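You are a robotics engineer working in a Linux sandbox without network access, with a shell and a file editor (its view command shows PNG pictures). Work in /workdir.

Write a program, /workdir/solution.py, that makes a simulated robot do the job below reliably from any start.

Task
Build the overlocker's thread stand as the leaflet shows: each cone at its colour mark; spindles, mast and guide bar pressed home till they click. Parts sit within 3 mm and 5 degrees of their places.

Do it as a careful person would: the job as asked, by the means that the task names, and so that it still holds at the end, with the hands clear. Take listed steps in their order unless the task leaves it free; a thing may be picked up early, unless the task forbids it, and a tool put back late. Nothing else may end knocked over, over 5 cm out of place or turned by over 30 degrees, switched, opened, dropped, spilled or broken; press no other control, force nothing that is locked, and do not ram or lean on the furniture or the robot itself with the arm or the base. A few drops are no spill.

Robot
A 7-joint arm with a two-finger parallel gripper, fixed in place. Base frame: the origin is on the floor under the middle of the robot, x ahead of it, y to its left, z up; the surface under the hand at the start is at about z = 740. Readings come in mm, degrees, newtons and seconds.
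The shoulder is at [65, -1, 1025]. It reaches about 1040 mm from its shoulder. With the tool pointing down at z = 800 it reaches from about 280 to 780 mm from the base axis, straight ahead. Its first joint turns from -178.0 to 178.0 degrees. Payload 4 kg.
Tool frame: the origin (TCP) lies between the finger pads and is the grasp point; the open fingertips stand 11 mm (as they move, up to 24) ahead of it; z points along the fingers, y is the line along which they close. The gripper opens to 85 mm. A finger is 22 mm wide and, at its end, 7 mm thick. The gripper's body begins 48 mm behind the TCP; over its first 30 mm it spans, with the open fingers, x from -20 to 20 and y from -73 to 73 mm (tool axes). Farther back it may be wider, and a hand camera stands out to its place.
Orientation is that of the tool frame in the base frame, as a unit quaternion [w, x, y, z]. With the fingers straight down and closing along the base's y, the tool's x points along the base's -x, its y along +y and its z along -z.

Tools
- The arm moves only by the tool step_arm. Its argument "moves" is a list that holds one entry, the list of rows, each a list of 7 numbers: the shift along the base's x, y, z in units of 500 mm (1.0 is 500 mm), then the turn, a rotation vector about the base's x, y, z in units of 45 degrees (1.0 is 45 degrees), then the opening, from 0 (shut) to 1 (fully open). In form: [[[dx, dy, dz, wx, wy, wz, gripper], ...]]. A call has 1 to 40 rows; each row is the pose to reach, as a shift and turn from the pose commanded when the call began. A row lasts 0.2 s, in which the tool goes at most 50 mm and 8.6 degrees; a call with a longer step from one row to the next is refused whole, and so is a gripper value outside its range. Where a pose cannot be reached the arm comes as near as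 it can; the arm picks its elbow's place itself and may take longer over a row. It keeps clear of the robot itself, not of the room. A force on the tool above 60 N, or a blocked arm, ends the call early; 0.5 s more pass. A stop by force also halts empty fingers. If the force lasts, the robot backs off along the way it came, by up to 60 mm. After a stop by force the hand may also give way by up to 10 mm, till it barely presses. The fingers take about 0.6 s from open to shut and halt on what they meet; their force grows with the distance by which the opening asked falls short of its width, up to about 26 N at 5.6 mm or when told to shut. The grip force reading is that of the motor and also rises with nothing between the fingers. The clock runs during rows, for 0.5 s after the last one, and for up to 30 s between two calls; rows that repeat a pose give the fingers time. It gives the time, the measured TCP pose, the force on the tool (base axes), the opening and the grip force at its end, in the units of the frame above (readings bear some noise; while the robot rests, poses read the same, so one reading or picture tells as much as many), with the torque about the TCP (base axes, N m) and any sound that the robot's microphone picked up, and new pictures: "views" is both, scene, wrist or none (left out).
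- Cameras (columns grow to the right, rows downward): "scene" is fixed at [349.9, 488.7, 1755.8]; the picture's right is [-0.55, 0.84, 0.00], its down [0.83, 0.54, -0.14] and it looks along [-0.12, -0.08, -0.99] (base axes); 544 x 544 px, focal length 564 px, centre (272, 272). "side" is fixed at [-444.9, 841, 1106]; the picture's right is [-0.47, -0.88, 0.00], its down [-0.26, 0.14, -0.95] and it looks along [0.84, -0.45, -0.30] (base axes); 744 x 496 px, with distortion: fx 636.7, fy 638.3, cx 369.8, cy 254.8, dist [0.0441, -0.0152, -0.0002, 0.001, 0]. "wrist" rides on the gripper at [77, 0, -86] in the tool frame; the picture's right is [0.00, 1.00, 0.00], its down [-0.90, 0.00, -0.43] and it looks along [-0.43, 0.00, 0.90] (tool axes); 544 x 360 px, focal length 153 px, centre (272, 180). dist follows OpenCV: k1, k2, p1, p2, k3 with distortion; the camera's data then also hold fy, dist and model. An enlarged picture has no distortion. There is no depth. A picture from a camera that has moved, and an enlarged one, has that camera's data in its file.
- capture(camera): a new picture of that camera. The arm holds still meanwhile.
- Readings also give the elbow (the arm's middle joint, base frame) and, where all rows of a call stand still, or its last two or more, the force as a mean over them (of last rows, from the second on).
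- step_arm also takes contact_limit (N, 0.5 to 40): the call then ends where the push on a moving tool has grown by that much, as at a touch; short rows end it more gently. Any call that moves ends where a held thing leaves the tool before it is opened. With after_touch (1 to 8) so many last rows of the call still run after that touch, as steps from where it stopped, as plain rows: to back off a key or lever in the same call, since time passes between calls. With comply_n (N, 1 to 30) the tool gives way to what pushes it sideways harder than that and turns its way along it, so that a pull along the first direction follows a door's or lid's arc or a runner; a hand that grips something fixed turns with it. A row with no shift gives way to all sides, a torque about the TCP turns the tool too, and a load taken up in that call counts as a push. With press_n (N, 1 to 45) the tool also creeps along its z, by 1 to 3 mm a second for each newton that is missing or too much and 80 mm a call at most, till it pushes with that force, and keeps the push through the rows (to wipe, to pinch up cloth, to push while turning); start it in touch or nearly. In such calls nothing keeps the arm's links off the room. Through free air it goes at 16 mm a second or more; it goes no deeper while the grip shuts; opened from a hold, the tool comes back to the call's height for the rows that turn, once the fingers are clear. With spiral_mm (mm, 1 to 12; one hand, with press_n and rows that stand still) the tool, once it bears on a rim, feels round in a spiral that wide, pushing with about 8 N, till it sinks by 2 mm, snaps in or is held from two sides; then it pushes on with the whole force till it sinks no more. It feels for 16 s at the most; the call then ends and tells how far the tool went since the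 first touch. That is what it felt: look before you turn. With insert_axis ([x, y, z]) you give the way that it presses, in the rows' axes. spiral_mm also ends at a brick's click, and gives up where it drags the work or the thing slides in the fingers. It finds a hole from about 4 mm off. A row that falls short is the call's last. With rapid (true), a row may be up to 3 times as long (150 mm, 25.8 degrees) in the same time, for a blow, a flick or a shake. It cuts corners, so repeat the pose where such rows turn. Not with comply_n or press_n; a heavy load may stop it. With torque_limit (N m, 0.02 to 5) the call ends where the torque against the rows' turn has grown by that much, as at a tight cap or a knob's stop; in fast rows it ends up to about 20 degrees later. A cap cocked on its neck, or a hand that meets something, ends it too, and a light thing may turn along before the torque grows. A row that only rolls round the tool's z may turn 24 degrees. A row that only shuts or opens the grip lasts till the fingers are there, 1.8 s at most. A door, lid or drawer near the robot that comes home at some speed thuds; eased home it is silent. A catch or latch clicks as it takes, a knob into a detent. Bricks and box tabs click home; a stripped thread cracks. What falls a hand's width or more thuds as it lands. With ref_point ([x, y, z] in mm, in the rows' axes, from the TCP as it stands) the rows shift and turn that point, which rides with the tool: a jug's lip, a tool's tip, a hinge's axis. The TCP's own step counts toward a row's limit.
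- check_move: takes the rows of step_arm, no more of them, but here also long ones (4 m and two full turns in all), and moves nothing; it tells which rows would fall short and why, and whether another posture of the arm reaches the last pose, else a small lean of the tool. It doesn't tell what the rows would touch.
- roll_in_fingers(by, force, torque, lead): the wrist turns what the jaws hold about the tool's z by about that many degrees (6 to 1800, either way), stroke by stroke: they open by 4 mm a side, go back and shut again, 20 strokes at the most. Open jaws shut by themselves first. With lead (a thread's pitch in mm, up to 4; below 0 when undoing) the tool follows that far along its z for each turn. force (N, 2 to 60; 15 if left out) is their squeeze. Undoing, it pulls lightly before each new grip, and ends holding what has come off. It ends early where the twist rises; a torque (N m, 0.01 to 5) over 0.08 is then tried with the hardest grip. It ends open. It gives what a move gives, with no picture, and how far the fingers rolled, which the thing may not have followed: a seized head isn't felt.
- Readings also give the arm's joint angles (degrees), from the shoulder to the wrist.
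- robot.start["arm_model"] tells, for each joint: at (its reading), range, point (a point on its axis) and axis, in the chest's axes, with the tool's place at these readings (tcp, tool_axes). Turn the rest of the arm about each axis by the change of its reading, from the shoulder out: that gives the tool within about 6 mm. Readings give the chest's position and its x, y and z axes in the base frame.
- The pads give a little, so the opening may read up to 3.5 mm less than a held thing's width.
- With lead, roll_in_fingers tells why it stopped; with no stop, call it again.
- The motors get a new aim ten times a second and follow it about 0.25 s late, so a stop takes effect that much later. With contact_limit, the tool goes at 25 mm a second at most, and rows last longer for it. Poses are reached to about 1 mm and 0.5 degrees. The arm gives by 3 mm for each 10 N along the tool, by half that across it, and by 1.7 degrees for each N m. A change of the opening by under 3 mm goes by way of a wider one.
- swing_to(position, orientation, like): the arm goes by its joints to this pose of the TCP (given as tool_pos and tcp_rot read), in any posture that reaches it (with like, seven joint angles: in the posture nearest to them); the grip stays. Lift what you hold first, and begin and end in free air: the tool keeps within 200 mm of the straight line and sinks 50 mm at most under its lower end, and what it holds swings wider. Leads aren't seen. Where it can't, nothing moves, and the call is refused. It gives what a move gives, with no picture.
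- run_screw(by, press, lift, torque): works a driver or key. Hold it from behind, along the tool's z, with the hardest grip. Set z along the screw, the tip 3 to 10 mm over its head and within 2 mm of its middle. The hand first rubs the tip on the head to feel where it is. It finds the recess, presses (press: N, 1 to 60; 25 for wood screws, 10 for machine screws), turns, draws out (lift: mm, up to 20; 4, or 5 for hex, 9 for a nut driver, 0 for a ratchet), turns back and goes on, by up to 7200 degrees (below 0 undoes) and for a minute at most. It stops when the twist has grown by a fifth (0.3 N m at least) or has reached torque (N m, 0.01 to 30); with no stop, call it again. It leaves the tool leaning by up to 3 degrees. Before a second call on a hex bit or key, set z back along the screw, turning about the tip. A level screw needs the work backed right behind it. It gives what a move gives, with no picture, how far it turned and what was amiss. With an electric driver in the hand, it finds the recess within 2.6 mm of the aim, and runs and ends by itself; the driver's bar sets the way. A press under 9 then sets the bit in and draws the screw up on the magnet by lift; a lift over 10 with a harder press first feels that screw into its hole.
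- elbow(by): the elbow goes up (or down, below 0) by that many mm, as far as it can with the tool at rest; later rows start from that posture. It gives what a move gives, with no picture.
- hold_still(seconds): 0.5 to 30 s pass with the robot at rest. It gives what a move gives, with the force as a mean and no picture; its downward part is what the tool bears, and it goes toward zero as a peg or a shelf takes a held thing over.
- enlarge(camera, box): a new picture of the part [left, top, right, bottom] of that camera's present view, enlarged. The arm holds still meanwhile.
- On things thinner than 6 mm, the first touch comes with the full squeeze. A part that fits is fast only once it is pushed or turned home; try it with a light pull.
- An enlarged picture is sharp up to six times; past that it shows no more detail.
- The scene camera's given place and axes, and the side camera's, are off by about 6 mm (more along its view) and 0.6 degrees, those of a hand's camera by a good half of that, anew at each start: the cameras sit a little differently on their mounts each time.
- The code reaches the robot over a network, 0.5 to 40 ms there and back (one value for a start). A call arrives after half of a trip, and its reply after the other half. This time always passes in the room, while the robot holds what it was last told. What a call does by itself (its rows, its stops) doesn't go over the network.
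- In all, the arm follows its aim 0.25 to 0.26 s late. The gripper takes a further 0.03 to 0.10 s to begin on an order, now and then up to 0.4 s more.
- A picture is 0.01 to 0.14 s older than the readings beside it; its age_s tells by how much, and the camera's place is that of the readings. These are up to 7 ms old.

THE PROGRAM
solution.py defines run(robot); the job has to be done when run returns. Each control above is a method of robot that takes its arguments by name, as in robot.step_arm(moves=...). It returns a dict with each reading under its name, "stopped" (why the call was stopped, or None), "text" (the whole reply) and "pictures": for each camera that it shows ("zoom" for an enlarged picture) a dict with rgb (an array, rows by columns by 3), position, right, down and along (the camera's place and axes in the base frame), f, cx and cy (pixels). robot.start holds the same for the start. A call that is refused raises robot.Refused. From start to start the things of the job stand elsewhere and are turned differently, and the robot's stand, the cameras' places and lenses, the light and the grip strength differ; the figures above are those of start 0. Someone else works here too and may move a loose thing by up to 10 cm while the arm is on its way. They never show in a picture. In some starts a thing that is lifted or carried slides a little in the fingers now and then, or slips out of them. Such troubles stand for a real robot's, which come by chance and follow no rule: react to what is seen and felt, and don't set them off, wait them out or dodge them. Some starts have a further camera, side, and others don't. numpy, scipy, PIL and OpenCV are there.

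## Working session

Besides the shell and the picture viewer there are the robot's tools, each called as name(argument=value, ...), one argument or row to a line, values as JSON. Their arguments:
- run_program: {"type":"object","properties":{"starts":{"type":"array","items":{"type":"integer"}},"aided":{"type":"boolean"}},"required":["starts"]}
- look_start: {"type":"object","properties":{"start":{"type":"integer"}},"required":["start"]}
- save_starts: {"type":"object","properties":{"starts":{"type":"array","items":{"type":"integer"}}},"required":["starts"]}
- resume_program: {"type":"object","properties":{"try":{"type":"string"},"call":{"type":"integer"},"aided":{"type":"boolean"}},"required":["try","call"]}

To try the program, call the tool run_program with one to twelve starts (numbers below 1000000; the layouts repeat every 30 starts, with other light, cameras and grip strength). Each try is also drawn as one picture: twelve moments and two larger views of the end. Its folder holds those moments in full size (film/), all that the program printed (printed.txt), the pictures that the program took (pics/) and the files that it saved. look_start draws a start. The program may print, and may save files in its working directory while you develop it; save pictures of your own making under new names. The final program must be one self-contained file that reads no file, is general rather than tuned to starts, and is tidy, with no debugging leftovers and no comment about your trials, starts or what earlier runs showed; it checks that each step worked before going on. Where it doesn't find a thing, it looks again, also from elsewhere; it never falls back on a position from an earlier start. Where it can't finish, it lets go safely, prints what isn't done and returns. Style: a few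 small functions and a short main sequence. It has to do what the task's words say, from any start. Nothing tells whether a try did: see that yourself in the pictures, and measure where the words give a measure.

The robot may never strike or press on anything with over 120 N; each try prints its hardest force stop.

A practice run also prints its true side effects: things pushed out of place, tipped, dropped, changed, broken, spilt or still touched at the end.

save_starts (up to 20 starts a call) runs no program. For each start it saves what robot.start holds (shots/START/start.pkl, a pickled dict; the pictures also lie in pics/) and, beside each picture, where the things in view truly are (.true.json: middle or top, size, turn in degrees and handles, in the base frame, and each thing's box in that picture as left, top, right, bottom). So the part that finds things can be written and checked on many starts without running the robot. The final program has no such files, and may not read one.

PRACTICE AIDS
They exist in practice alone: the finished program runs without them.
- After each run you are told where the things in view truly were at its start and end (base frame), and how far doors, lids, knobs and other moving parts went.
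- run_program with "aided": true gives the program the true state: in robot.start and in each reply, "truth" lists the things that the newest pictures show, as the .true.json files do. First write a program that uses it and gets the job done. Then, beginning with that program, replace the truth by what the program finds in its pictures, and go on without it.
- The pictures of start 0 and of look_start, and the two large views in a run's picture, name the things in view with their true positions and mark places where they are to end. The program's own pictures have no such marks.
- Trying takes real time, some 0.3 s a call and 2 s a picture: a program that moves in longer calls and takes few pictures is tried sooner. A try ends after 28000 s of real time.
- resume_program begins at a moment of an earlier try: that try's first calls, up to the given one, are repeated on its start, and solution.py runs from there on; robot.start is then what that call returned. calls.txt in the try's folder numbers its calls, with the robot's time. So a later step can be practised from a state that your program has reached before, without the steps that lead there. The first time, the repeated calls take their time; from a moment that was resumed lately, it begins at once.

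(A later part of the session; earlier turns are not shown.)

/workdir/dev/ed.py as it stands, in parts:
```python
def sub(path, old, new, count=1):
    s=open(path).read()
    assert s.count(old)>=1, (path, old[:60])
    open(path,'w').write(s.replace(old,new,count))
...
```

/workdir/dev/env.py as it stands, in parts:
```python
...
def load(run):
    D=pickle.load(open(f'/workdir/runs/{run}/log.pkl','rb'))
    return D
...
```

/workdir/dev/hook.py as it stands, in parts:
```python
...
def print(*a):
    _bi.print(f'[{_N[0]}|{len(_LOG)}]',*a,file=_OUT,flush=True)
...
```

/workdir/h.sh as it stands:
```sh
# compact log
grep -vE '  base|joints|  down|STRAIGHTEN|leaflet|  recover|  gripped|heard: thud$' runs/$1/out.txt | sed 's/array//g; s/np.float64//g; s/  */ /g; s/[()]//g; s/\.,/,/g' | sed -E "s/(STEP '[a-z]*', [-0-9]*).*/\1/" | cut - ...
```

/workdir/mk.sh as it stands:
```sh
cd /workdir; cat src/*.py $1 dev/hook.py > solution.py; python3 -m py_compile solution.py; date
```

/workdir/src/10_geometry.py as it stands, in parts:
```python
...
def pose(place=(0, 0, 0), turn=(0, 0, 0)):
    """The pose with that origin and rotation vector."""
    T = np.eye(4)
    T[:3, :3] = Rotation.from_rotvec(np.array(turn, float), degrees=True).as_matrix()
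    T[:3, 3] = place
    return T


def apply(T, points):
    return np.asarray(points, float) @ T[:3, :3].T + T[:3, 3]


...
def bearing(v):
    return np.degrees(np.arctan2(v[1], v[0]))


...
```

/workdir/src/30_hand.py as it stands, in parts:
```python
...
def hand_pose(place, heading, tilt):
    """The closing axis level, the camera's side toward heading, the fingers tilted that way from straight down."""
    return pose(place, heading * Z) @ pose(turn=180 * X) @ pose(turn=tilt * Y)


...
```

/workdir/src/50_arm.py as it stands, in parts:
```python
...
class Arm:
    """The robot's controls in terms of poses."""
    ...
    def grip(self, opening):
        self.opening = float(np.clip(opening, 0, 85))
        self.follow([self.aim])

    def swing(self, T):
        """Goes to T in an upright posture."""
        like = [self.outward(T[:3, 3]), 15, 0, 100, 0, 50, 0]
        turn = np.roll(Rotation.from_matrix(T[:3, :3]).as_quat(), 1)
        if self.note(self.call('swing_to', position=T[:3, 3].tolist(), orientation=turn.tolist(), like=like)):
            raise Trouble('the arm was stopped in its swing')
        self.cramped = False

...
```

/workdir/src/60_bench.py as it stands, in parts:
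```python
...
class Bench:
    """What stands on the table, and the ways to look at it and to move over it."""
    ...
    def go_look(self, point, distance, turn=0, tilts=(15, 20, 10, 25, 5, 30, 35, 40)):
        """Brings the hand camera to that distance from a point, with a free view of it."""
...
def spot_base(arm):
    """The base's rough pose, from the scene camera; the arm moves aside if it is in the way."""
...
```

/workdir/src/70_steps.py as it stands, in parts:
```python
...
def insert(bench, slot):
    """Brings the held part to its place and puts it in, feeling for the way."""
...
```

```bash
cd /workdir && sed -n 300,545p src/60_bench.py; cat dev/hook.py dev/env.py dev/t20.py dev/e9.py dev/e10.py
```

```text
        """Whether a part rests on something, rather than in the air or, unless it is plain to see, inside a thing."""
        others = [t for t in self.things if t.quality and not (t.kind == 'spindle' and t.built)]
        lowered, lifted = (min(gap(apply(raised(thing.place, by), thing.shape.skin())).min()
                               for gap in [self.room_gap] + [t.gap for t in others]) for by in (-within, within))
        return lowered < 0 and (lifted > -within or thing.quality > 0.7) or self.is_caught(thing)

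    def hide_known(self, picture):
        """Takes the leaflet and all known things out of what a picture shows."""
        picture.screens.append((self.room @ pose(turn=-LEAFLET_LEAN * X), (-216, -14, -10), (216, 110, 300)))
        for thing in self.things:
            if thing.quality:
                picture.screens.append(thing.screen)
                picture.overlook(thing.shape, thing.place)

    def is_new_one(self, thing, wanted, pictures, earlier):
        """Whether a match could be the wanted part, and is neither a known one nor a stretch of some long edge."""
        known = earlier + [t for t in self.things if t.kind == wanted.kind and t.quality]
        step = 0.8 * thing.shape.size[2] * Z
        onward = [thing.place @ pose(side * step) for side in (-1, 1) if lean(thing.place) > 45]
        return (all(norm(thing.middle - t.middle) > 20 for t in known)
                and any(self.has_its_colour(p, thing) for p in pictures) and thing.colour == wanted.colour
                and self.is_borne(thing, 6)
                and all(fit_free(pictures, thing.shape, place, 1, 1)[1] < 0.7 * thing.quality for place in onward))

    def candidates(self, pictures, wanted, guesses, spots, half):
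        """What could be the wanted part, near the guessed poses or in any pose round the spots; the likeliest first."""
        shape, guesses, earlier = wanted.shape, list(guesses), []
        for picture in pictures:
            self.hide_known(picture)
        for spot, floor, angle in itertools.product(spots, (0, 11, 23), LEANS[wanted.kind]):
            window, rest = raised(self.window(spot), floor), shape.rest(angle)
            turns = np.arange(0, 360, max(2, 300 / max(shape.size))) if angle % 180 or not shape.round else [0]
            level = apply(rest, shape.size[2] / 2 * Z)[2]
            guesses += [guess for p in pictures for guess in propose(p, shape, rest, level, window, half, turns, 2)]
        for place, quality in sorted((fit_free(pictures, shape, guess) for guess in guesses), key=lambda f: -f[1]):
            thing = Thing(wanted.kind, place, quality, astray=True)
            if quality > 0.4 and self.is_new_one(thing, wanted, pictures, earlier):
                earlier.append(thing)
                yield thing

    def suspects(self, picture, spot, wanted):
        """The few things round a spot that are new in a scan and are like the wanted part."""
        kind = wanted.kind
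        laid_out = matches(picture, kind, self.window(spot), VIEW, 6) if kind in LAID_OUT else []
        guesses = self.seats(kind) + self.nests(kind) + [place for place, *_ in laid_out]
        if kind == 'spindle':
            picture.overlook_unchanged(self.untouched, (self.room[2, 3], self.base.top))
        tiles = [spot + self.room[:3, :2] @ shift for shift in itertools.product((-110, 0, 110), repeat=2)]
        found = list(itertools.islice(self.candidates([picture], wanted, guesses, tiles, (55, 55)), 3))
        print('  suspects', [(apply(inv(self.base.place), t.middle).round(), round(lean(t.place)), float(round(t.quality, 2))) for t in found])  #dbg
        return found

    def examine(self, suspect):
        """Looks closely at a suspect from three sides; returns what may be the wanted part there."""
        pictures, point, size = [], suspect.middle, max(suspect.shape.size)
        for turn, tilts in ((-45, STEEP), (0, (-5, 0, 5, 10, 20, 45)), (45, STEEP)):
            with contextlib.suppress(Trouble):
                self.go_look(point, max(180, size), turn, tilts)
                pictures.append(self.arm.look(point + circle(size / 2 + 25, 0)[:, 0]))
        return self.measure(pictures, suspect) if len(pictures) > 1 else []

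    def measure(self, pictures, suspect):
        found = self.candidates(pictures, suspect, [suspect.place], [suspect.middle], (35, 35))
        found = list(itertools.islice(found, 2))
        for thing in found:
            thing.place, thing.quality = polish(pictures, thing.shape, thing.place)
            print('  examine', apply(inv(self.base.place), thing.middle), round(lean(thing.place), 1), round(bearing((inv(self.base.place) @ thing.place)[:3, 2])), round(thing.quality, 2), self.is_borne(thing, 3))  #dbg
            if not self.is_caught(thing):
                self.put_on_floor(pictures, thing)
        return [thing for thing in found if self.is_borne(thing, 3)]

    def put_on_floor(self, pictures, thing):
        """Prefers a plain rest on the table or on a level top to a freely measured pose that is much the same."""
        shape, skin = thing.shape, apply(thing.place, thing.shape.skin())
        angle = min(LEANS[thing.kind], key=lambda angle: abs(angle - lean(thing.place)))
        turn = bearing(thing.place[:3, 2]) - 90 if angle % 180 else bearing(thing.place[:3, 0])
        place = pose(turn=turn * Z) @ shape.rest(angle)
        floors = [self.room[2, 3]] + [t.top for t in self.things if t.quality and t.gap(skin).min() < 9]
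        place[:2, 3] += (thing.middle - apply(place, shape.size[2] / 2 * Z))[:2]
        place[2, 3] += min(floors, key=lambda floor: abs(floor - skin[:, 2].min()))
        place, quality, shown = max((fit_resting(pictures, shape, place @ pose(side * X), 3) for side in (-1, 0, 1)),
                                    key=lambda f: f[1])
        quality *= min(1, shown + 0.2)
        spun = place @ pose(turn=bearing((inv(place) @ thing.place)[:3, 0]) * Z)
        misfit = abs(skin - apply(spun, shape.skin()))[:, 2].max()
        print('   resting', round(quality, 2), round(shown, 2), apply(inv(self.base.place), Thing(thing.kind, place).middle), round(misfit, 1))  #dbg
        if misfit < 6.5 or quality > thing.quality - 0.05:
            thing.place, thing.quality = place, (quality + thing.quality) / 2

    def find(self, wanted):
        """The loose parts like the wanted one; searches till all of them, or at last any, are accounted for."""
        def alike():
            return [t for t in self.things if (t.kind, t.colour) == (wanted.kind, wanted.colour)]

        def loose():
            return [t for t in alike() if t.quality and not t.built]

        def missing():
            return sum(t.quality > 0 for t in alike()) < wanted.count

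        def accept(least):
            best = max(seen, key=lambda t: t.quality, default=None)
            if best and best.quality > least and missing():
                self.things.append(best)
                seen[:] = [t for t in seen if norm(t.middle - best.middle) > 20]

        last, examined, seen = [t.middle for t in alike() if not t.quality][-1:], [], []
        spots = [*last, *self.survey_spots()]
        spots.sort(key=lambda spot: sum(norm(spot - point) for point in last))
        for turn, least in ((0, 0.52), (50, 0.49), (-50, 0.46), (25, 0.46), (-25, 0.43)):
            for spot in itertools.takewhile(lambda _: missing(), spots):
                picture = self.scan(spot, turn, but=wanted.kind)
                for suspect in self.suspects(picture, spot, wanted) if missing() else []:
                    if missing() and all(norm(suspect.middle - point) > 15 for point in examined):
                        examined.append(suspect.middle)
                        seen += self.examine(suspect)
                        accept(0.62)
            accept(least)
            examined.clear()
            if loose():
                self.things = [t for t in self.things if t.quality or t not in alike()]
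                return loose()
        raise Lost(f'no loose {wanted.kind} is to be seen')

    # ---- the base

    def seat(self, kind, slot):
        """The pose of a part that is home."""
        return self.base.place @ pose((slot, 0, HANDLING[kind].seat))

    def check_base(self, slot=0, share=1.1):
        """Measures the base anew, from that share of its length round a slot; tells whether it is still there."""
        shape = SHAPES['base']
        picture = self.arm.look(apply(self.base.place, shape.corners() * (share, 1.1, 1) + slot * 0.6 * X))
        parts = [(t.place, t.shape) for t in self.things if t.built and t is not self.base]
        if self.held:
            parts.append((self.arm.tool @ self.hold, self.held.shape))
        picture.screens += [(place, *shape.corners()[[0, -1]]) for place, shape in parts]
        place, quality, shown = fit_resting([picture], shape, self.base.place, 3)
        print('  base', apply(inv(self.base.place) @ place, slot * X)[:2] - (slot, 0), round(quality, 2), round(shown, 2))  #dbg
        if quality > 0.6:
            self.move_base(place)
        return quality > 0.6 or shown < 0.05

    def find_base(self):
        """Makes sure of the base's place, and searches round it if it has been moved."""
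        if not self.check_base():
            picture = self.arm.look(apply(self.base.place, rectangle(520, 280, BASE_TOP)[:, 0]))
            last, (place, quality) = self.base.place, best_base(picture, self.base.place, (130, 130))
            self.move_base(place if quality else last)
            if not self.check_base():
                self.move_base(last)
                raise Trouble('the base is not to be seen')

    def move_base(self, place):
        for thing in self.things:
            if thing.built and thing is not self.base:
                thing.place = place @ inv(self.base.place) @ thing.place
        self.base.place = place


def matches(picture, kind, window, half, count, reach=4):
    """(pose, quality, share shown) of the best matches in a window for a kind as it is laid out."""
    shape, (angle, level, turns) = SHAPES[kind], LAID_OUT[kind]
    guesses = propose(picture, shape, shape.rest(angle), level, window, half, turns, count)
    return [fit_resting([picture], shape, guess, reach) for guess in guesses]


def best_base(picture, window, half):
    """The best match for the base in a window, and its quality."""
    fits = [(place, quality * shown) for place, quality, shown in matches(picture, 'base', window, half, 3, 6)]
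    return max(fits, key=lambda f: f[1], default=(None, 0))


def spot_base(arm):
    """The base's rough pose, from the scene camera; the arm moves aside if it is in the way."""
    for side in (0, -35, 70, -105):
        if side:
            out = arm.outward(arm.tool[:3, 3]) + side
            arm.swing(hand_pose(apply(pose(arm.shoulder + 60 * Z, out * Z), 380 * X), out, 10))
        picture = Picture(arm.call('capture', camera='scene')['pictures']['scene'])
        eye, along = picture.camera[:3, 3], picture.camera[:3, 2]
        window = pose(eye + along * (TABLE - eye[2]) / along[2])
        place, quality = best_base(picture, window, (400, 400))
        if quality > 0.55:
            return place
    raise Trouble('the base is not to be seen')


def find_leaflet(picture, base):
    """The level pose at the middle of the leaflet's foot: paper just inside its outline, none outside."""
    leaning, shape = pose(2 * Z, -LEAFLET_LEAN * X), SHAPES['leaflet']
    rim = np.vstack([line((-210, 0, 0), (210, 0, 0))[:, 0], *(line((x, 0, 0), (x, 0, 90), spacing=3)[:, 0]
                                                              for x in (-213.5, 213.5))])
    inward = np.where(rim[:, 2:] > 0, -np.sign(rim[:, :1]) * X, Z)
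    shifts = np.array(list(itertools.product(range(-240, 241, 3), range(42, 130, 2), [0])))
    _, green, blue = np.moveaxis(picture.rgb + 1, 2, 0)
    white = picture.colour(apply(base, TINTS['base'][0][:, 0]))
    paper = np.clip(np.minimum(green / white[1], blue / white[2]), 0.3, 0.85).astype(np.float32)
    scores = {}
    for turn in range(-8, 9, 2):
        room = base @ pose(turn=turn * Z)
        inner, outer = (picture.read(paper, picture.project(apply(room, apply(leaning, rim + side * inward)
                                                                  + shifts[:, None]))) for side in (3, -4))
        contrast = (inner - outer).mean(1)
        scores[contrast.max()] = room @ pose(shifts[contrast.argmax()])
    print('  leaflet', max(scores))  #dbg
    if max(scores) < 0.1:
        raise Trouble('the leaflet is not to be seen')
    return fit_resting([picture], shape, scores[max(scores)] @ leaning, 3)[0] @ inv(leaning)


def set_up(arm):
    """Finds base and leaflet, calibrates the hand camera on the base, and reads the colour marks."""
    bench, shape = Bench(arm), SHAPES['base']
    base = spot_base(arm)
    bench.room = base @ pose(45 * Y)
    arm.swing(hand_pose(apply(base, (0, -200, 280)), bearing(base[:3, 1]), 20))
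    arm.grip(85)
    bench.go_look(apply(base, (0, 0, 0)), 380)
    overview = arm.look(apply(base, [(-260, -90, 0), (260, -90, 0), (-330, 130, 150), (330, 130, 150)]))
    base, quality = best_base(overview, base, (120, 120))
    if quality < 0.35:
        raise Trouble('the hand camera does not find the base')
    pictures = [overview]
    for turn, tilts, distance in ((0, (5, 10, 15, 20), 260), (65, (25,), 240), (-65, (25,), 240), (0, (30, 25), 220)):
        bench.go_look(apply(base, BASE_TOP * Z), distance, turn, tilts)
        pictures.append(arm.look(apply(base, shape.corners() * 1.1)))
    x, quality, _ = fit(pictures, shape, lambda x, p: (p.given @ pose(x[:3], x[3:6]), base @ pose(x[6:9], x[9] * Z)),
                        (4, 4, 8, 0.5, 0.5, 0.5, 10, 10, 1, 2), 10)
    if quality < 0.7:
        raise Trouble('the hand camera could not be calibrated')
    arm.correction, base = pose(x[:3], x[3:6]), base @ pose(x[6:9], x[9] * Z)
    overview.camera = overview.given @ arm.correction
    bench.base = Thing('base', base, built=True)
    bench.things.append(bench.base)
    bench.white = overview.colour(apply(base, TINTS['base'][0][:, 0]))
    bench.marks = np.array([bench.tint(overview, apply(base, circle(3, BASE_TOP, x=x, y=MARK_Y)[:, 0])) for x in HOLES])
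    bench.room = find_leaflet(overview, base)
    return bench




# ---- dev hook
import pickle as _pk, sys as _sys, traceback as _tb, builtins as _bi
LIMIT=globals().get('LIMIT',760); _LOG=[]; _OUT=open('out.txt','w'); _N=[0]
def print(*a):
    _bi.print(f'[{_N[0]}|{len(_LOG)}]',*a,file=_OUT,flush=True)
class _Rob:
    def __init__(s,r): s._r=r; s.start=r.start; s.Refused=r.Refused; s.last=None
    def __getattr__(s,n):
        f=getattr(s._r,n)
        def g(**k):
            if _N[0]>LIMIT: raise RuntimeError('watchdog')
            s.last=f(**k); _N[0]+=1
            t=[l for l in s.last['text'].split('\n') if any(w in l for w in ('heard','out of reach','left the tool','thud','click','block'))]
            if t: print('     !!',n,' / '.join(t)[:230])
            return s.last
        return g
_look=Arm.look
def _look2(self,*a,**k):
    p=_look(self,*a,**k); f=_sys._getframe(1); b=f.f_locals.get('bench') or f.f_locals.get('b') or f.f_locals.get('self')
    r=self.robot.last; pic=dict(r['pictures']['zoom']); pic['jpg']=cv2.imencode('.png',pic.pop('rgb'))[1]
    _LOG.append(dict(tag=f.f_code.co_name,call=_N[0],pic=pic,tool=self.tool,width=self.width,truth=r.get('truth'),C=self.correction,
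        hold=getattr(b,'hold',None),held=getattr(getattr(b,'held',None),'kind',None),room=getattr(b,'room',None),white=getattr(b,'white',None),marks=getattr(b,'marks',None),
        things=[(t.kind,t.place,t.colour,t.built,t.quality) for t in getattr(b,'things',[])]))
    return p
Arm.look=_look2
_recover=recover
def recover(b):
    k=b.held and b.held.kind
    try: _recover(b)
    finally:
        if k: print('   truth after',k,[(t['name'][-8:],apply(inv(b.base.place),t['centre']).round(),t['tilt']) for t in b.arm.robot.last.get('truth') or [] if k in t['name'].split()[-1] or t['tilt']>3])
_run=run
def run(robot):
    np.set_printoptions(precision=2,suppress=True,linewidth=160)
    try: _run(_Rob(robot))
    except Exception: print(_tb.format_exc()); _bi.print('CRASH',_tb.format_exc()[-300:])
    _pk.dump(dict(log=_LOG,start=robot.start),open('log.pkl','wb'))
import sys,glob,time,json;sys.path.insert(0,'/workdir/dev')
from mont import *
for f in sorted(glob.glob('/workdir/src/[1-8]*.py')): exec(compile(open(f).read(),f,'exec'))
np.set_printoptions(precision=2,suppress=True,linewidth=160)
def draw(im,pic,shape,T,col=(0,255,255),s=1):
    p,t=shape.outline(apply(inv(T),pic.camera[:3,3]));p=apply(T,p);p=p[pic.shows(p)]
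    for u,v in pic.project(p)*s: cv2.circle(im,(int((u-.5)*16),int((v-.5)*16)),12,col,-1,cv2.LINE_AA,4)
def hand(l): return [(l['tool'],*b) for b in hand_boxes(l['width']-2.5)[:-3]]
def load(run):
    D=pickle.load(open(f'/workdir/runs/{run}/log.pkl','rb'))
    return D
def mount_of(D):
    s=D['start'];T=pose(s['tool_pos']);T[:3,:3]=Rotation.from_quat(np.roll(s['tcp_rot'],-1)).as_matrix()
    return inv(T)@camera_pose(s['pictures']['wrist'])
def calib(D):
    b=[t for t in D['start']['truth'] if 'base' in t['name']][0]
    B=pose([*b['centre'][:2],740],b['yaw']*Z)
    pics=[Picture(l['pic'],screens=hand(l)) for l in D['log'] if l['tag']=='cal']
    model=lambda x,p:(p.given@pose(x[:3],x[3:6]),B@pose(x[6:9],x[9]*Z))
    x,q,s=fit(pics,SHAPES['base'],model,[4,4,8,.5,.5,.5,10,10,2,2],8)
    return pose(x[:3],x[3:6]),model(x,pics[0])[1],x,q,s
def P(l):
    d=dict(l['pic']);d['rgb']=cv2.imdecode(d['jpg'],1);l['rgb']=d['rgb']
    return Picture(d,l['C'],hand(l))
def overlay(l):
    p=P(l);im=l['rgb'].copy()
    if l['held']: draw(im,p,SHAPES[l['held']],l['tool']@l['hold'],(255,0,255))
    return im

def bench_of(l):
    b=Bench(None);b.room,b.white,b.marks,b.hold=l['room'],l['white'],l['marks'],l['hold']
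    b.things=[Thing(t[0],t[1],t[4] if len(t)>4 else 1,t[2],t[3]) for t in l['things']];b.base=b.things[0];return b

def bench_near(L,i):
    while not L[i]['things']: i-=1
    return bench_of(L[i])
from env import *
class R: pass
for run,i in (('028_start39',19),('028_start3',51),('028_start8',19)):
    D=load(run);L=D['log'];l=L[i];b=bench_of(l);B=b.base.place
    r=R();r.start=D['start'];b.arm=Arm(r)
    w=Thing('bar',b.seat('bar',0))
    b.things=[o for o in b.things if o.kind in('base','block')]+[Thing('cone',b.seat('cone',x),built=True) for x in HOLES]+[Thing('mast',b.seat('mast',0),built=True),None]
    print(run)
    for y in (-70,-100,-130,-170,-210,-250):
      out=[]
      for rot in (0,15,180,195):
        t2=Thing('bar',B@pose((0,y,0),rot*Z)@pose(-10*Y)@SHAPES['bar'].rest(90),astray=True);b.things[-1]=t2
        g=plan(b,[t2],w.place);m=None if g else plan_room(b,t2,w.place)
        d=lambda g:(g.width,round(hand_tilt(g.tool)),round(b.arm.twist(g.tool)))
        out.append(str(d(g) if g else m and (d(m[0]),round(lean(m[1])))))
      print('  ',y,' | '.join(out))
def run(robot):
    arm=Arm(robot);base=spot_base(arm);T=hand_pose(apply(base,(0,-200,280)),bearing(base[:3,1]),20)
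    print('start',arm.reply['tool_pos'],arm.reply['joint angles'],'goal',T[:3,3],arm.twist(T))
    arm.swing(T);print(arm.reply['text']);print(arm.reply['joint angles'])
    arm.swing(T);print(arm.reply['text']);print(arm.reply['joint angles'])
LIMIT=345
```

```bash
cd /workdir && cat dev/ed.py lay.py | head -60; ls shots runs | head -80; cat runs/031_start22/printed.txt | head; cat runs/031_start21/printed.txt
```

```text
def sub(path, old, new, count=1):
    s=open(path).read()
    assert s.count(old)>=1, (path, old[:60])
    open(path,'w').write(s.replace(old,new,count))
def between(path, a, b, new):
    s=open(path).read(); i=s.index(a); j=s.index(b,i) if b else len(s)
    open(path,'w').write(s[:i]+new+s[j:])
import pickle,json,numpy as np
from PIL import Image
for i in range(24):
    t={}
    for c in ['scene','wrist','side']:
        for x in json.load(open(f'shots/{i}/pics/000_{c}.true.json'))['things']:
            t[(x['name'],tuple(x['centre']))]=x
    t=list(t.values())
    b=[x for x in t if 'base' in x['name']][0]
    a=np.radians(b['yaw']);R=np.array([[np.cos(a),np.sin(a)],[-np.sin(a),np.cos(a)]]);c=np.array(b['centre'][:2])
    print(i,'robot',np.round(R@-c),'dist',round(np.hypot(*c)),'maxr',max(round(np.hypot(*x['centre'][:2])) for x in t),'minr',min(round(np.hypot(*x['centre'][:2])) for x in t))
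    print('   ',' '.join(f"{x['name'][:6]}{tuple(int(v) for v in np.round(R@(np.array(x['centre'][:2])-c)))}".replace(' ','') for x in sorted(t,key=lambda x:x['name']) if x is not b))
m=Image.new('RGB',(2*744,3*496))
for k,i in enumerate([2,3,8,12,13,18]):
    s=pickle.load(open(f'shots/{i}/start.pkl','rb'))
    m.paste(Image.fromarray(s['pictures']['side']['rgb']),((k%2)*744,(k//2)*496))
m.save('pics/sides.png')
runs:
002_start0
003_start0
004_start3
005_start0
005_start11
005_start13
005_start17
005_start2
005_start6
006_start0
007_start0
008_start0
009_start1
009_start2
010_start10
010_start12
010_start14
010_start15
010_start17
010_start18
010_start19
010_start9
011_start1
011_start17
011_start19
011_start2
012_start19
012_start2
013_start2
014_start2
015_start0
015_start3
016_start3
017_start4
017_start5
017_start6
017_start7
017_start8
017_start9
018_start4
018_start7
019_start4
019_start7
020_start10
020_start11
021_start12
021_start13
022_start14
022_start15
023_start16
023_start17
024_start12
024_start13
024_start15
024_start18
024_start30
024_start49
025_start13
025_start15
026_start13
026_start15
027_start1
027_start18
028_start3
028_start36
028_start39
028_start8
029_start33
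029_start38
029_start41
029_start44
030_start39
031_start20
031_start21
031_start22
031_start23

shots:
0
Stopped: swing_to was refused: it found no way there; nothing moved. Not done: spindle, spindle, spindle, spindle, pad, pad, pad, pad, adapter, adapter, adapter, adapter, cone, cone, cone, cone, mast, bar
Stopped: the hand has no room to take the pad. Not done: pad, adapter, adapter, adapter, adapter, cone, cone, cone, cone, mast, bar
```

```bash
cd /workdir && python3 - <<'E'
import pickle,glob,numpy as np
for i in range(24):
    s=pickle.load(open(f'shots/{i}/start.pkl','rb'))
    print(i,s['tool_pos'],s['joint angles'],s['chest position'])
m=s['arm_model']
for k,v in m.items(): print(k,v)
E
nproc
```

```text
0 [110.0, 446.7, 990.0] [80.6, 22.1, -4.1, 89.6, 1.7, 68.4, 95.0] [-0.1, 0.0, 1024.7]
1 [422.3, 182.1, 1070.8] [1.7, 16.0, -33.2, 85.9, 8.8, 80.7, 144.6] [-0.2, 0.2, 1024.9]
2 [478.8, 257.4, 1063.0] [17.8, 27.1, -23.3, 70.3, 10.4, 84.6, 140.3] [-0.1, 0.0, 1024.7]
3 [450.5, -92.0, 1033.1] [16.4, 15.3, 38.9, 94.1, -9.9, 74.1, -155.7] [-0.1, 0.1, 1024.8]
4 [511.0, -185.4, 1000.2] [2.5, 29.6, 40.8, 81.8, -19.4, 75.8, -140.6] [0.2, -0.1, 1024.9]
5 [444.6, 131.5, 1025.0] [-20.9, 24.1, -57.3, 91.9, 20.8, 75.4, 140.5] [-0.1, 0.0, 1024.8]
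6 [407.8, 107.3, 1093.1] [-39.0, 25.5, -83.9, 88.6, 25.3, 88.6, 135.2] [-0.0, 0.1, 1024.7]
7 [-5.7, 376.3, 1079.9] [96.9, 9.9, -3.4, 89.3, 0.6, 80.8, 79.7] [0.0, -0.0, 1025.0]
8 [483.3, 248.7, 1002.9] [16.9, 28.5, -21.7, 79.0, 10.6, 74.5, 140.9] [-0.3, -0.0, 1024.8]
9 [483.3, 248.3, 987.0] [12.8, 30.4, -28.6, 80.8, 14.7, 72.5, 137.5] [-0.1, -0.1, 1024.7]
10 [456.1, 58.2, 1082.9] [-34.4, 22.2, -62.5, 84.4, 19.7, 85.2, 152.1] [0.1, 0.1, 1024.7]
11 [60.5, 455.9, 990.0] [88.0, 22.8, -2.5, 88.3, 1.0, 68.8, 89.3] [-0.1, 0.1, 1024.8]
12 [432.6, 155.7, 1026.9] [-5.2, 18.2, -37.3, 92.4, 11.4, 73.3, 146.0] [0.0, -0.2, 1024.6]
13 [550.5, 10.3, 995.7] [-35.4, 47.8, -77.0, 79.1, 46.3, 87.9, 142.1] [0.1, 0.1, 1024.9]
14 [204.7, 412.0, 989.1] [67.5, 20.4, -4.2, 92.2, 1.7, 67.3, 107.9] [-0.0, 0.0, 1024.8]
15 [220.5, 403.7, 1069.7] [67.7, 17.1, -0.6, 81.7, 0.2, 81.2, 111.7] [0.0, -0.0, 1024.8]
16 [429.0, 165.2, 1080.4] [0.8, 15.3, -30.9, 84.6, 7.9, 82.2, 148.2] [-0.0, -0.1, 1024.9]
17 [341.2, 308.3, 1074.6] [45.3, 14.8, -2.9, 84.0, 0.8, 81.3, 131.8] [-0.1, 0.1, 1024.7]
18 [457.3, -50.4, 1061.2] [120.0, -44.4, 79.7, 90.7, 43.9, 96.6, 142.1] [-0.0, -0.1, 1024.7]
19 [199.2, 414.2, 1077.0] [71.0, 17.3, -0.4, 80.0, 0.1, 82.7, 108.6] [-0.0, -0.0, 1024.9]
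20 [299.4, 412.1, 1003.5] [59.4, 24.8, -0.5, 82.5, 0.2, 72.6, 120.1] [-0.0, -0.1, 1025.0]
21 [207.8, 412.9, 1078.8] [70.6, 17.5, 0.6, 79.4, -0.2, 83.1, 110.1] [0.2, 0.2, 1024.9]
22 [427.2, 112.4, 988.1] [-20.5, 20.7, -50.1, 100.6, 17.2, 66.6, 145.3] [0.2, 0.2, 1024.6]
23 [306.8, 342.7, 988.9] [53.3, 18.6, -1.0, 94.9, 0.3, 66.5, 125.6] [0.0, 0.1, 1024.7]
at [53.33, 18.57, -0.99, 94.9, 0.34, 66.53, 125.59]
range [[-175.0, 175.0], [-126.0, 126.0], [-175.0, 175.0], [2.0, 145.0], [-175.0, 175.0], [-117.0, 117.0], [-175.0, 175.0]]
point [[60.0, 0.0, -128.4], [64.3, -3.2, 0.0], [109.4, 46.7, 199.4], [144.3, 104.2, 398.9], [250.4, 263.4, 315.9], [306.8, 342.5, 273.7], [306.7, 342.6, 106.3]]
axis [[0.0, 0.0, 1.0], [-0.8021, 0.5972, 0.0], [-0.1902, -0.2554, -0.9479], [-0.8117, 0.584, 0.0055], [-0.5339, -0.7459, 0.3982], [-0.8131, 0.5821, 0.0], [0.0, -0.0001, 1.0]]
slides [False, False, False, False, False, False, False]
tcp [306.7, 342.6, -35.8]
tool_axes [[-1.0, 0.0001, 0.0], [0.0001, 1.0, 0.0001], [0.0, 0.0001, -1.0]]
2
```

```bash
cd /workdir && python3 - <<'E'
import sys; sys.path.insert(0,'dev')
from ed import *
sub('src/60_bench.py',"""            arm.swing(hand_pose(apply(pose(arm.shoulder + 60 * Z, out * Z), 380 * X), out, 10))
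""","""            with contextlib.suppress(Trouble):
                arm.swing(hand_pose(apply(pose(arm.shoulder + 60 * Z, out * Z), 380 * X), out, 10))
""")
sub('src/60_bench.py',"""    arm.swing(hand_pose(apply(base, (0, -200, 280)), bearing(base[:3, 1]), 20))
""","""    with contextlib.suppress(Trouble):    # else the arm is straightened on its way to the first look
        arm.swing(hand_pose(apply(base, (0, -200, 280)), bearing(base[:3, 1]), 20))
""")
E
cat > dev/e11.py <<'E'
def run(robot):
    arm=Arm(robot);bench=Bench(arm);base=spot_base(arm);bench.room=base@pose(45*Y)
    print('start',arm.reply['tool_pos'],arm.reply['joint angles'])
    arm.grip(85)
    bench.go_look(apply(base,(0,0,0)),380)
    print('DONE',arm.reply['joint angles'],arm.reply['clock'])
E
sh mk.sh dev/e11.py
```

```text
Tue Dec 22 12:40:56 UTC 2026
```

run_program(
  starts=[22,18,6,13,3,4,10,2],
  aided=true,
)

```text
start 22: the program ran to its end; ended at 10 s after 5 calls; force stops 0; side effects: none; picture: runs/033_start22/film.png
truly, at the start (base frame, mm): thread stand base middle [387.0, 554.0, 752.0], turned -44.0 degrees; felt pad middle [36.0, 631.0, 744.0], turned 40.0 degrees; cone adapter middle [341.0, 456.0, 757.0], turned 79.0 degrees; yellow thread cone middle [521.0, 332.0, 794.0], turned 134.0 degrees; felt pad middle [103.0, 559.0, 744.0], turned -125.0 degrees; cone adapter middle [303.0, 511.0, 757.0], turned -109.0 degrees; red thread cone middle [233.0, 784.0, 794.0], turned 53.0 degrees; felt pad middle [107.0, 700.0, 744.0], turned 128.0 degrees; cone adapter middle [364.0, 287.0, 757.0], turned -128.0 degrees; black thread cone middle [218.0, 685.0, 794.0], turned 154.0 degrees; felt pad middle [152.0, 627.0, 744.0], turned 116.0 degrees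; cone adapter middle [223.0, 569.0, 757.0], turned 155.0 degrees; white thread cone middle [671.0, 394.0, 794.0], turned -176.0 degrees; spindle middle [415.0, 258.0, 781.0], turned 135.0 degrees; spindle middle [449.0, 292.0, 781.0], turned 135.0 degrees; spindle middle [449.0, 224.0, 781.0], turned 135.0 degrees
truly, at the end (base frame, mm): thread stand base middle [387.0, 554.0, 752.0], turned -44.0 degrees; felt pad middle [36.0, 631.0, 744.0], turned 40.0 degrees; cone adapter middle [341.0, 456.0, 757.0], turned 79.0 degrees; yellow thread cone middle [521.0, 332.0, 794.0], turned 134.0 degrees; felt pad middle [103.0, 559.0, 744.0], turned -125.0 degrees; cone adapter middle [303.0, 511.0, 757.0], turned -109.0 degrees; red thread cone middle [233.0, 784.0, 794.0], turned 53.0 degrees; felt pad middle [107.0, 700.0, 744.0], turned 128.0 degrees; cone adapter middle [364.0, 287.0, 757.0], turned -128.0 degrees; black thread cone middle [218.0, 685.0, 794.0], turned 154.0 degrees; felt pad middle [152.0, 627.0, 744.0], turned 116.0 degrees; cone adapter middle [223.0, 569.0, 757.0], turned 155.0 degrees; white thread cone middle [671.0, 394.0, 794.0], turned -176.0 degrees; spindle middle [415.0, 258.0, 781.0], turned 135.0 degrees; spindle middle [449.0, 292.0, 781.0], turned 135.0 degrees; spindle middle [449.0, 224.0, 781.0], turned 135.0 degrees

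start 18: the program ran to its end; ended at 16 s after 5 calls; force stops 0; side effects: none; picture: runs/033_start18/film.png
truly, at the start (base frame, mm): thread stand base middle [724.0, 156.0, 752.0], turned -92.0 degrees; felt pad middle [502.0, 370.0, 744.0], turned 157.0 degrees; cone adapter middle [634.0, 294.0, 757.0], turned 90.0 degrees; yellow thread cone middle [633.0, -141.0, 794.0], turned 44.0 degrees; felt pad middle [824.0, 429.0, 744.0], turned 115.0 degrees; cone adapter middle [625.0, 149.0, 757.0], turned 75.0 degrees; red thread cone middle [669.0, 468.0, 794.0], turned 98.0 degrees; felt pad middle [509.0, 502.0, 744.0], turned 142.0 degrees; cone adapter middle [630.0, -12.0, 757.0], turned 117.0 degrees; black thread cone middle [643.0, 372.0, 794.0], turned 81.0 degrees; felt pad middle [599.0, 448.0, 744.0], turned -91.0 degrees; cone adapter middle [813.0, -185.0, 757.0], turned 75.0 degrees; white thread cone middle [703.0, -63.0, 794.0], turned -91.0 degrees; spindle middle [526.0, -61.0, 781.0], turned 90.0 degrees; spindle middle [574.0, -61.0, 781.0], turned 90.0 degrees; spindle middle [526.0, -109.0, 781.0], turned 90.0 degrees
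truly, at the end (base frame, mm): thread stand base middle [724.0, 156.0, 752.0], turned -92.0 degrees; felt pad middle [502.0, 370.0, 744.0], turned 157.0 degrees; cone adapter middle [634.0, 294.0, 757.0], turned 90.0 degrees; yellow thread cone middle [633.0, -141.0, 794.0], turned 44.0 degrees; felt pad middle [824.0, 429.0, 744.0], turned 115.0 degrees; cone adapter middle [625.0, 149.0, 757.0], turned 75.0 degrees; red thread cone middle [669.0, 468.0, 794.0], turned 98.0 degrees; felt pad middle [509.0, 502.0, 744.0], turned 142.0 degrees; cone adapter middle [630.0, -12.0, 757.0], turned 117.0 degrees; black thread cone middle [643.0, 372.0, 794.0], turned 81.0 degrees; felt pad middle [599.0, 448.0, 744.0], turned -91.0 degrees; cone adapter middle [813.0, -185.0, 757.0], turned 75.0 degrees; white thread cone middle [703.0, -63.0, 794.0], turned -91.0 degrees; spindle middle [526.0, -61.0, 781.0], turned 90.0 degrees; spindle middle [574.0, -61.0, 781.0], turned 90.0 degrees; spindle middle [526.0, -109.0, 781.0], turned 90.0 degrees

start 6: the program ran to its end; ended at 12 s after 5 calls; force stops 0; side effects: none; picture: runs/033_start6/film.png
truly, at the start (base frame, mm): thread stand base middle [292.0, 509.0, 752.0], turned -44.0 degrees; felt pad middle [-30.0, 606.0, 744.0], turned -144.0 degrees; cone adapter middle [156.0, 522.0, 757.0], turned 139.0 degrees; yellow thread cone middle [442.0, 273.0, 794.0], turned 133.0 degrees; felt pad middle [22.0, 482.0, 744.0], turned 137.0 degrees; cone adapter middle [284.0, 373.0, 757.0], turned 170.0 degrees; red thread cone middle [23.0, 683.0, 794.0], turned 19.0 degrees; felt pad middle [139.0, 773.0, 744.0], turned -57.0 degrees; cone adapter middle [563.0, 389.0, 757.0], turned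 89.0 degrees; black thread cone middle [113.0, 650.0, 794.0], turned 142.0 degrees; felt pad middle [75.0, 574.0, 744.0], turned -115.0 degrees; cone adapter middle [331.0, 108.0, 757.0], turned -22.0 degrees; white thread cone middle [446.0, 370.0, 794.0], turned 133.0 degrees; spindle middle [309.0, 223.0, 781.0], turned 135.0 degrees; spindle middle [343.0, 257.0, 781.0], turned 135.0 degrees; spindle middle [343.0, 189.0, 781.0], turned 135.0 degrees
truly, at the end (base frame, mm): thread stand base middle [292.0, 509.0, 752.0], turned -44.0 degrees; felt pad middle [-30.0, 606.0, 744.0], turned -144.0 degrees; cone adapter middle [156.0, 522.0, 757.0], turned 139.0 degrees; yellow thread cone middle [442.0, 273.0, 794.0], turned 133.0 degrees; felt pad middle [22.0, 482.0, 744.0], turned 137.0 degrees; cone adapter middle [284.0, 373.0, 757.0], turned 170.0 degrees; red thread cone middle [23.0, 683.0, 794.0], turned 19.0 degrees; felt pad middle [139.0, 773.0, 744.0], turned -57.0 degrees; cone adapter middle [563.0, 389.0, 757.0], turned 89.0 degrees; black thread cone middle [113.0, 650.0, 794.0], turned 142.0 degrees; felt pad middle [75.0, 574.0, 744.0], turned -115.0 degrees; cone adapter middle [331.0, 108.0, 757.0], turned -22.0 degrees; white thread cone middle [446.0, 370.0, 794.0], turned 133.0 degrees; spindle middle [309.0, 223.0, 781.0], turned 135.0 degrees; spindle middle [343.0, 257.0, 781.0], turned 135.0 degrees; spindle middle [343.0, 189.0, 781.0], turned 135.0 degrees

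start 13: the program ran to its end; ended at 11 s after 5 calls; force stops 0; side effects: none; picture: runs/033_start13/film.png
truly, at the start (base frame, mm): thread stand base middle [437.0, 561.0, 752.0], turned -49.0 degrees; felt pad middle [94.0, 647.0, 744.0], turned 173.0 degrees; cone adapter middle [284.0, 585.0, 757.0], turned 135.0 degrees; yellow thread cone middle [685.0, 381.0, 794.0], turned 113.0 degrees; felt pad middle [164.0, 585.0, 744.0], turned -2.0 degrees; cone adapter middle [359.0, 512.0, 757.0], turned 43.0 degrees; red thread cone middle [287.0, 853.0, 794.0], turned -32.0 degrees; felt pad middle [156.0, 731.0, 744.0], turned -110.0 degrees; cone adapter middle [519.0, 232.0, 757.0], turned -82.0 degrees; black thread cone middle [246.0, 767.0, 794.0], turned 126.0 degrees; felt pad middle [222.0, 661.0, 744.0], turned 152.0 degrees; cone adapter middle [396.0, 304.0, 757.0], turned 113.0 degrees; white thread cone middle [573.0, 378.0, 794.0], turned 145.0 degrees; spindle middle [450.0, 293.0, 781.0], turned 135.0 degrees; spindle middle [484.0, 327.0, 781.0], turned 135.0 degrees; spindle middle [484.0, 260.0, 781.0], turned 135.0 degrees
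truly, at the end (base frame, mm): thread stand base middle [437.0, 561.0, 752.0], turned -49.0 degrees; felt pad middle [94.0, 647.0, 744.0], turned 173.0 degrees; cone adapter middle [284.0, 585.0, 757.0], turned 135.0 degrees; yellow thread cone middle [685.0, 381.0, 794.0], turned 113.0 degrees; felt pad middle [164.0, 585.0, 744.0], turned -2.0 degrees; cone adapter middle [359.0, 512.0, 757.0], turned 43.0 degrees; red thread cone middle [287.0, 853.0, 794.0], turned -32.0 degrees; felt pad middle [156.0, 731.0, 744.0], turned -110.0 degrees; cone adapter middle [519.0, 232.0, 757.0], turned -82.0 degrees; black thread cone middle [246.0, 767.0, 794.0], turned 126.0 degrees; felt pad middle [222.0, 661.0, 744.0], turned 152.0 degrees; cone adapter middle [396.0, 304.0, 757.0], turned 113.0 degrees; white thread cone middle [573.0, 378.0, 794.0], turned 145.0 degrees; spindle middle [450.0, 293.0, 781.0], turned 135.0 degrees; spindle middle [484.0, 327.0, 781.0], turned 135.0 degrees; spindle middle [484.0, 260.0, 781.0], turned 135.0 degrees

start 3: the program ran to its end; ended at 14 s after 6 calls; force stops 0; side effects: none; picture: runs/033_start3/film.png
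truly, at the start (base frame, mm): thread stand base middle [607.0, 149.0, 752.0], turned -94.0 degrees; felt pad middle [432.0, 444.0, 744.0], turned 118.0 degrees; cone adapter middle [513.0, 426.0, 757.0], turned -133.0 degrees; yellow thread cone middle [535.0, -125.0, 794.0], turned 43.0 degrees; felt pad middle [390.0, 335.0, 744.0], turned -153.0 degrees; cone adapter middle [514.0, 192.0, 757.0], turned -35.0 degrees; red thread cone middle [605.0, 452.0, 794.0], turned 90.0 degrees; felt pad middle [501.0, 276.0, 744.0], turned 88.0 degrees; cone adapter middle [441.0, -22.0, 757.0], turned 178.0 degrees; black thread cone middle [610.0, 372.0, 794.0], turned -2.0 degrees; felt pad middle [725.0, 449.0, 744.0], turned 161.0 degrees; cone adapter middle [515.0, 93.0, 757.0], turned 131.0 degrees; white thread cone middle [618.0, -73.0, 794.0], turned 84.0 degrees; spindle middle [426.0, -61.0, 781.0], turned 90.0 degrees; spindle middle [474.0, -61.0, 781.0], turned 90.0 degrees; spindle middle [426.0, -109.0, 781.0], turned 90.0 degrees
truly, at the end (base frame, mm): thread stand base middle [607.0, 149.0, 752.0], turned -94.0 degrees; felt pad middle [432.0, 444.0, 744.0], turned 118.0 degrees; cone adapter middle [513.0, 426.0, 757.0], turned -133.0 degrees; yellow thread cone middle [535.0, -125.0, 794.0], turned 43.0 degrees; felt pad middle [390.0, 335.0, 744.0], turned -153.0 degrees; cone adapter middle [514.0, 192.0, 757.0], turned -35.0 degrees; red thread cone middle [605.0, 452.0, 794.0], turned 90.0 degrees; felt pad middle [501.0, 276.0, 744.0], turned 88.0 degrees; cone adapter middle [441.0, -22.0, 757.0], turned 178.0 degrees; black thread cone middle [610.0, 372.0, 794.0], turned -2.0 degrees; felt pad middle [725.0, 449.0, 744.0], turned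 161.0 degrees; cone adapter middle [515.0, 93.0, 757.0], turned 131.0 degrees; white thread cone middle [618.0, -73.0, 794.0], turned 84.0 degrees; spindle middle [426.0, -61.0, 781.0], turned 90.0 degrees; spindle middle [474.0, -61.0, 781.0], turned 90.0 degrees; spindle middle [426.0, -109.0, 781.0], turned 90.0 degrees

start 4: the program ran to its end; ended at 13 s after 6 calls; force stops 0; side effects: none; picture: runs/033_start4/film.png
truly, at the start (base frame, mm): thread stand base middle [676.0, 142.0, 752.0], turned -88.0 degrees; felt pad middle [444.0, 378.0, 744.0], turned -177.0 degrees; cone adapter middle [561.0, 261.0, 757.0], turned 40.0 degrees; yellow thread cone middle [713.0, -172.0, 794.0], turned 1.0 degrees; felt pad middle [779.0, 459.0, 744.0], turned -116.0 degrees; cone adapter middle [556.0, 77.0, 757.0], turned -129.0 degrees; red thread cone middle [662.0, 448.0, 794.0], turned 150.0 degrees; felt pad middle [570.0, 442.0, 744.0], turned 94.0 degrees; cone adapter middle [451.0, 15.0, 757.0], turned 69.0 degrees; black thread cone middle [675.0, 365.0, 794.0], turned 101.0 degrees; felt pad middle [586.0, 367.0, 744.0], turned 86.0 degrees; cone adapter middle [593.0, 6.0, 757.0], turned -103.0 degrees; white thread cone middle [658.0, -88.0, 794.0], turned -54.0 degrees; spindle middle [476.0, -61.0, 781.0], turned 90.0 degrees; spindle middle [524.0, -61.0, 781.0], turned 90.0 degrees; spindle middle [476.0, -109.0, 781.0], turned 90.0 degrees
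truly, at the end (base frame, mm): thread stand base middle [676.0, 142.0, 752.0], turned -88.0 degrees; felt pad middle [444.0, 378.0, 744.0], turned -177.0 degrees; cone adapter middle [561.0, 261.0, 757.0], turned 40.0 degrees; yellow thread cone middle [713.0, -172.0, 794.0], turned 1.0 degrees; felt pad middle [779.0, 459.0, 744.0], turned -116.0 degrees; cone adapter middle [556.0, 77.0, 757.0], turned -129.0 degrees; red thread cone middle [662.0, 448.0, 794.0], turned 150.0 degrees; felt pad middle [570.0, 442.0, 744.0], turned 94.0 degrees; cone adapter middle [451.0, 15.0, 757.0], turned 69.0 degrees; black thread cone middle [675.0, 365.0, 794.0], turned 101.0 degrees; felt pad middle [586.0, 367.0, 744.0], turned 86.0 degrees; cone adapter middle [593.0, 6.0, 757.0], turned -103.0 degrees; white thread cone middle [658.0, -88.0, 794.0], turned -54.0 degrees; spindle middle [476.0, -61.0, 781.0], turned 90.0 degrees; spindle middle [524.0, -61.0, 781.0], turned 90.0 degrees; spindle middle [476.0, -109.0, 781.0], turned 90.0 degrees

start 10: the program ran to its end; ended at 12 s after 5 calls; force stops 0; side effects: none; picture: runs/033_start10/film.png
truly, at the start (base frame, mm): thread stand base middle [430.0, 575.0, 752.0], turned -47.0 degrees; felt pad middle [78.0, 655.0, 744.0], turned -53.0 degrees; cone adapter middle [230.0, 634.0, 757.0], turned -87.0 degrees; yellow thread cone middle [628.0, 356.0, 794.0], turned -114.0 degrees; felt pad middle [165.0, 577.0, 744.0], turned -36.0 degrees; cone adapter middle [372.0, 503.0, 757.0], turned 144.0 degrees; red thread cone middle [193.0, 790.0, 794.0], turned 134.0 degrees; felt pad middle [135.0, 735.0, 744.0], turned 106.0 degrees; cone adapter middle [508.0, 374.0, 757.0],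 turned -120.0 degrees; black thread cone middle [270.0, 741.0, 794.0], turned -140.0 degrees; felt pad middle [272.0, 859.0, 744.0], turned 114.0 degrees; cone adapter middle [299.0, 588.0, 757.0], turned 31.0 degrees; white thread cone middle [592.0, 442.0, 794.0], turned 138.0 degrees; spindle middle [450.0, 293.0, 781.0], turned 135.0 degrees; spindle middle [484.0, 327.0, 781.0], turned 135.0 degrees; spindle middle [484.0, 260.0, 781.0], turned 135.0 degrees
truly, at the end (base frame, mm): thread stand base middle [430.0, 575.0, 752.0], turned -47.0 degrees; felt pad middle [78.0, 655.0, 744.0], turned -53.0 degrees; cone adapter middle [230.0, 634.0, 757.0], turned -87.0 degrees; yellow thread cone middle [628.0, 356.0, 794.0], turned -114.0 degrees; felt pad middle [165.0, 577.0, 744.0], turned -36.0 degrees; cone adapter middle [372.0, 503.0, 757.0], turned 144.0 degrees; red thread cone middle [193.0, 790.0, 794.0], turned 134.0 degrees; felt pad middle [135.0, 735.0, 744.0], turned 106.0 degrees; cone adapter middle [508.0, 374.0, 757.0], turned -120.0 degrees; black thread cone middle [270.0, 741.0, 794.0], turned -140.0 degrees; felt pad middle [272.0, 859.0, 744.0], turned 114.0 degrees; cone adapter middle [299.0, 588.0, 757.0], turned 31.0 degrees; white thread cone middle [592.0, 442.0, 794.0], turned 138.0 degrees; spindle middle [450.0, 293.0, 781.0], turned 135.0 degrees; spindle middle [484.0, 327.0, 781.0], turned 135.0 degrees; spindle middle [484.0, 260.0, 781.0], turned 135.0 degrees

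start 2: the program ran to its end; ended at 9 s after 4 calls; force stops 0; side effects: none; picture: runs/033_start2/film.png
truly, at the start (base frame, mm): thread stand base middle [716.0, 153.0, 752.0], turned -94.0 degrees; felt pad middle [517.0, 464.0, 744.0], turned 99.0 degrees; cone adapter middle [629.0, 312.0, 757.0], turned 79.0 degrees; yellow thread cone middle [677.0, -138.0, 794.0], turned 101.0 degrees; felt pad middle [819.0, 432.0, 744.0], turned -160.0 degrees; cone adapter middle [611.0, 217.0, 757.0], turned 75.0 degrees; red thread cone middle [704.0, 455.0, 794.0], turned 123.0 degrees; felt pad middle [596.0, 404.0, 744.0], turned 89.0 degrees; cone adapter middle [630.0, -51.0, 757.0], turned -65.0 degrees; black thread cone middle [676.0, 376.0, 794.0], turned 90.0 degrees; felt pad middle [505.0, 373.0, 744.0], turned 16.0 degrees; cone adapter middle [596.0, 130.0, 757.0], turned -82.0 degrees; white thread cone middle [747.0, -84.0, 794.0], turned 91.0 degrees; spindle middle [526.0, -61.0, 781.0], turned 90.0 degrees; spindle middle [574.0, -61.0, 781.0], turned 90.0 degrees; spindle middle [526.0, -109.0, 781.0], turned 90.0 degrees
truly, at the end (base frame, mm): thread stand base middle [716.0, 153.0, 752.0], turned -94.0 degrees; felt pad middle [517.0, 464.0, 744.0], turned 99.0 degrees; cone adapter middle [629.0, 312.0, 757.0], turned 79.0 degrees; yellow thread cone middle [677.0, -138.0, 794.0], turned 101.0 degrees; felt pad middle [819.0, 432.0, 744.0], turned -160.0 degrees; cone adapter middle [611.0, 217.0, 757.0], turned 75.0 degrees; red thread cone middle [704.0, 455.0, 794.0], turned 123.0 degrees; felt pad middle [596.0, 404.0, 744.0], turned 89.0 degrees; cone adapter middle [630.0, -51.0, 757.0], turned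 -65.0 degrees; black thread cone middle [676.0, 376.0, 794.0], turned 90.0 degrees; felt pad middle [505.0, 373.0, 744.0], turned 16.0 degrees; cone adapter middle [596.0, 130.0, 757.0], turned -82.0 degrees; white thread cone middle [747.0, -84.0, 794.0], turned 91.0 degrees; spindle middle [526.0, -61.0, 781.0], turned 90.0 degrees; spindle middle [574.0, -61.0, 781.0], turned 90.0 degrees; spindle middle [526.0, -109.0, 781.0], turned 90.0 degrees
```

```bash
cd /workdir && for s in 22 18 6 13 3 4 10 2; do echo == $s; cat runs/033_start$s/out.txt; done; ls runs | tail -12; sh h.sh 031_start21 | tail -14
```

```text
== 22
[1|0] start [427.2, 112.4, 988.1] [-20.5, 20.7, -50.1, 100.6, 17.2, 66.6, 145.3]
[2|0]   STRAIGHTEN [-20.5, 20.7, -50.1, 100.6, 17.2, 66.6, 145.3]
[5|0] DONE [75.7, 25.3, 16.9, 82.7, -3.8, 58.4, -14.5] 10.2
== 18
[1|0] start [457.3, -50.4, 1061.2] [120.0, -44.4, 79.7, 90.7, 43.9, 96.6, 142.1]
[2|0]   STRAIGHTEN [120.0, -44.4, 79.7, 90.7, 43.9, 96.6, 142.1]
[3|0]      !! step_arm out of reach, approached as far as the arm can: row 11 (row 11: joint 6, 7 at its end (1 is at the shoulder); short by 3.0 mm and 2.0 degrees)
[5|0] DONE [37.0, 30.5, 30.8, 76.7, -13.0, 62.2, -10.4] 16.0
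== 6
[1|0] start [407.8, 107.3, 1093.1] [-39.0, 25.5, -83.9, 88.6, 25.3, 88.6, 135.2]
[2|0]   STRAIGHTEN [-39.0, 25.5, -83.9, 88.6, 25.3, 88.6, 135.2]
[5|0] DONE [87.8, 15.2, 17.1, 97.0, 2.3, 54.8, -27.6] 12.4
== 13
[1|0] start [550.5, 10.3, 995.7] [-35.4, 47.8, -77.0, 79.1, 46.3, 87.9, 142.1]
[2|0]   STRAIGHTEN [-35.3, 47.8, -77.0, 79.1, 46.3, 87.9, 142.1]
[5|0] DONE [80.7, 31.8, 30.6, 74.4, -13.2, 63.1, -11.1] 11.4
== 3
[1|0] start [450.5, -92.0, 1033.1] [16.4, 15.3, 38.9, 94.1, -9.9, 74.1, -155.7]
[2|0]   STRAIGHTEN [16.4, 15.3, 38.9, 94.1, -9.9, 74.1, -155.7]
[6|0] DONE [37.4, 16.7, 18.3, 95.4, 1.4, 55.3, -25.6] 13.8
== 4
[1|0] start [511.0, -185.4, 1000.2] [2.5, 29.6, 40.8, 81.8, -19.4, 75.8, -140.6]
[2|0]   STRAIGHTEN [2.5, 29.6, 40.8, 81.8, -19.4, 75.8, -140.6]
[6|0] DONE [25.6, 23.8, 12.6, 84.6, -2.1, 57.5, -11.7] 13.3
== 10
[1|0] start [456.1, 58.2, 1082.9] [-34.4, 22.2, -62.5, 84.4, 19.7, 85.2, 152.1]
[2|0]   STRAIGHTEN [-34.4, 22.2, -62.5, 84.4, 19.7, 85.2, 152.1]
[5|0] DONE [78.6, 30.3, 27.4, 76.1, -11.8, 62.2, -8.1] 11.6
== 2
[1|0] start [478.8, 257.4, 1063.0] [17.8, 27.1, -23.3, 70.3, 10.4, 84.6, 140.3]
[4|0] DONE [30.7, 30.2, 21.5, 75.2, -7.1, 62.0, -14.7] 9.4
031_start20
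031_start21
031_start22
031_start23
033_start10
033_start13
033_start18
033_start2
033_start22
033_start3
033_start4
033_start6grep: runs/031_start21/out.txt: No such file or directory
```

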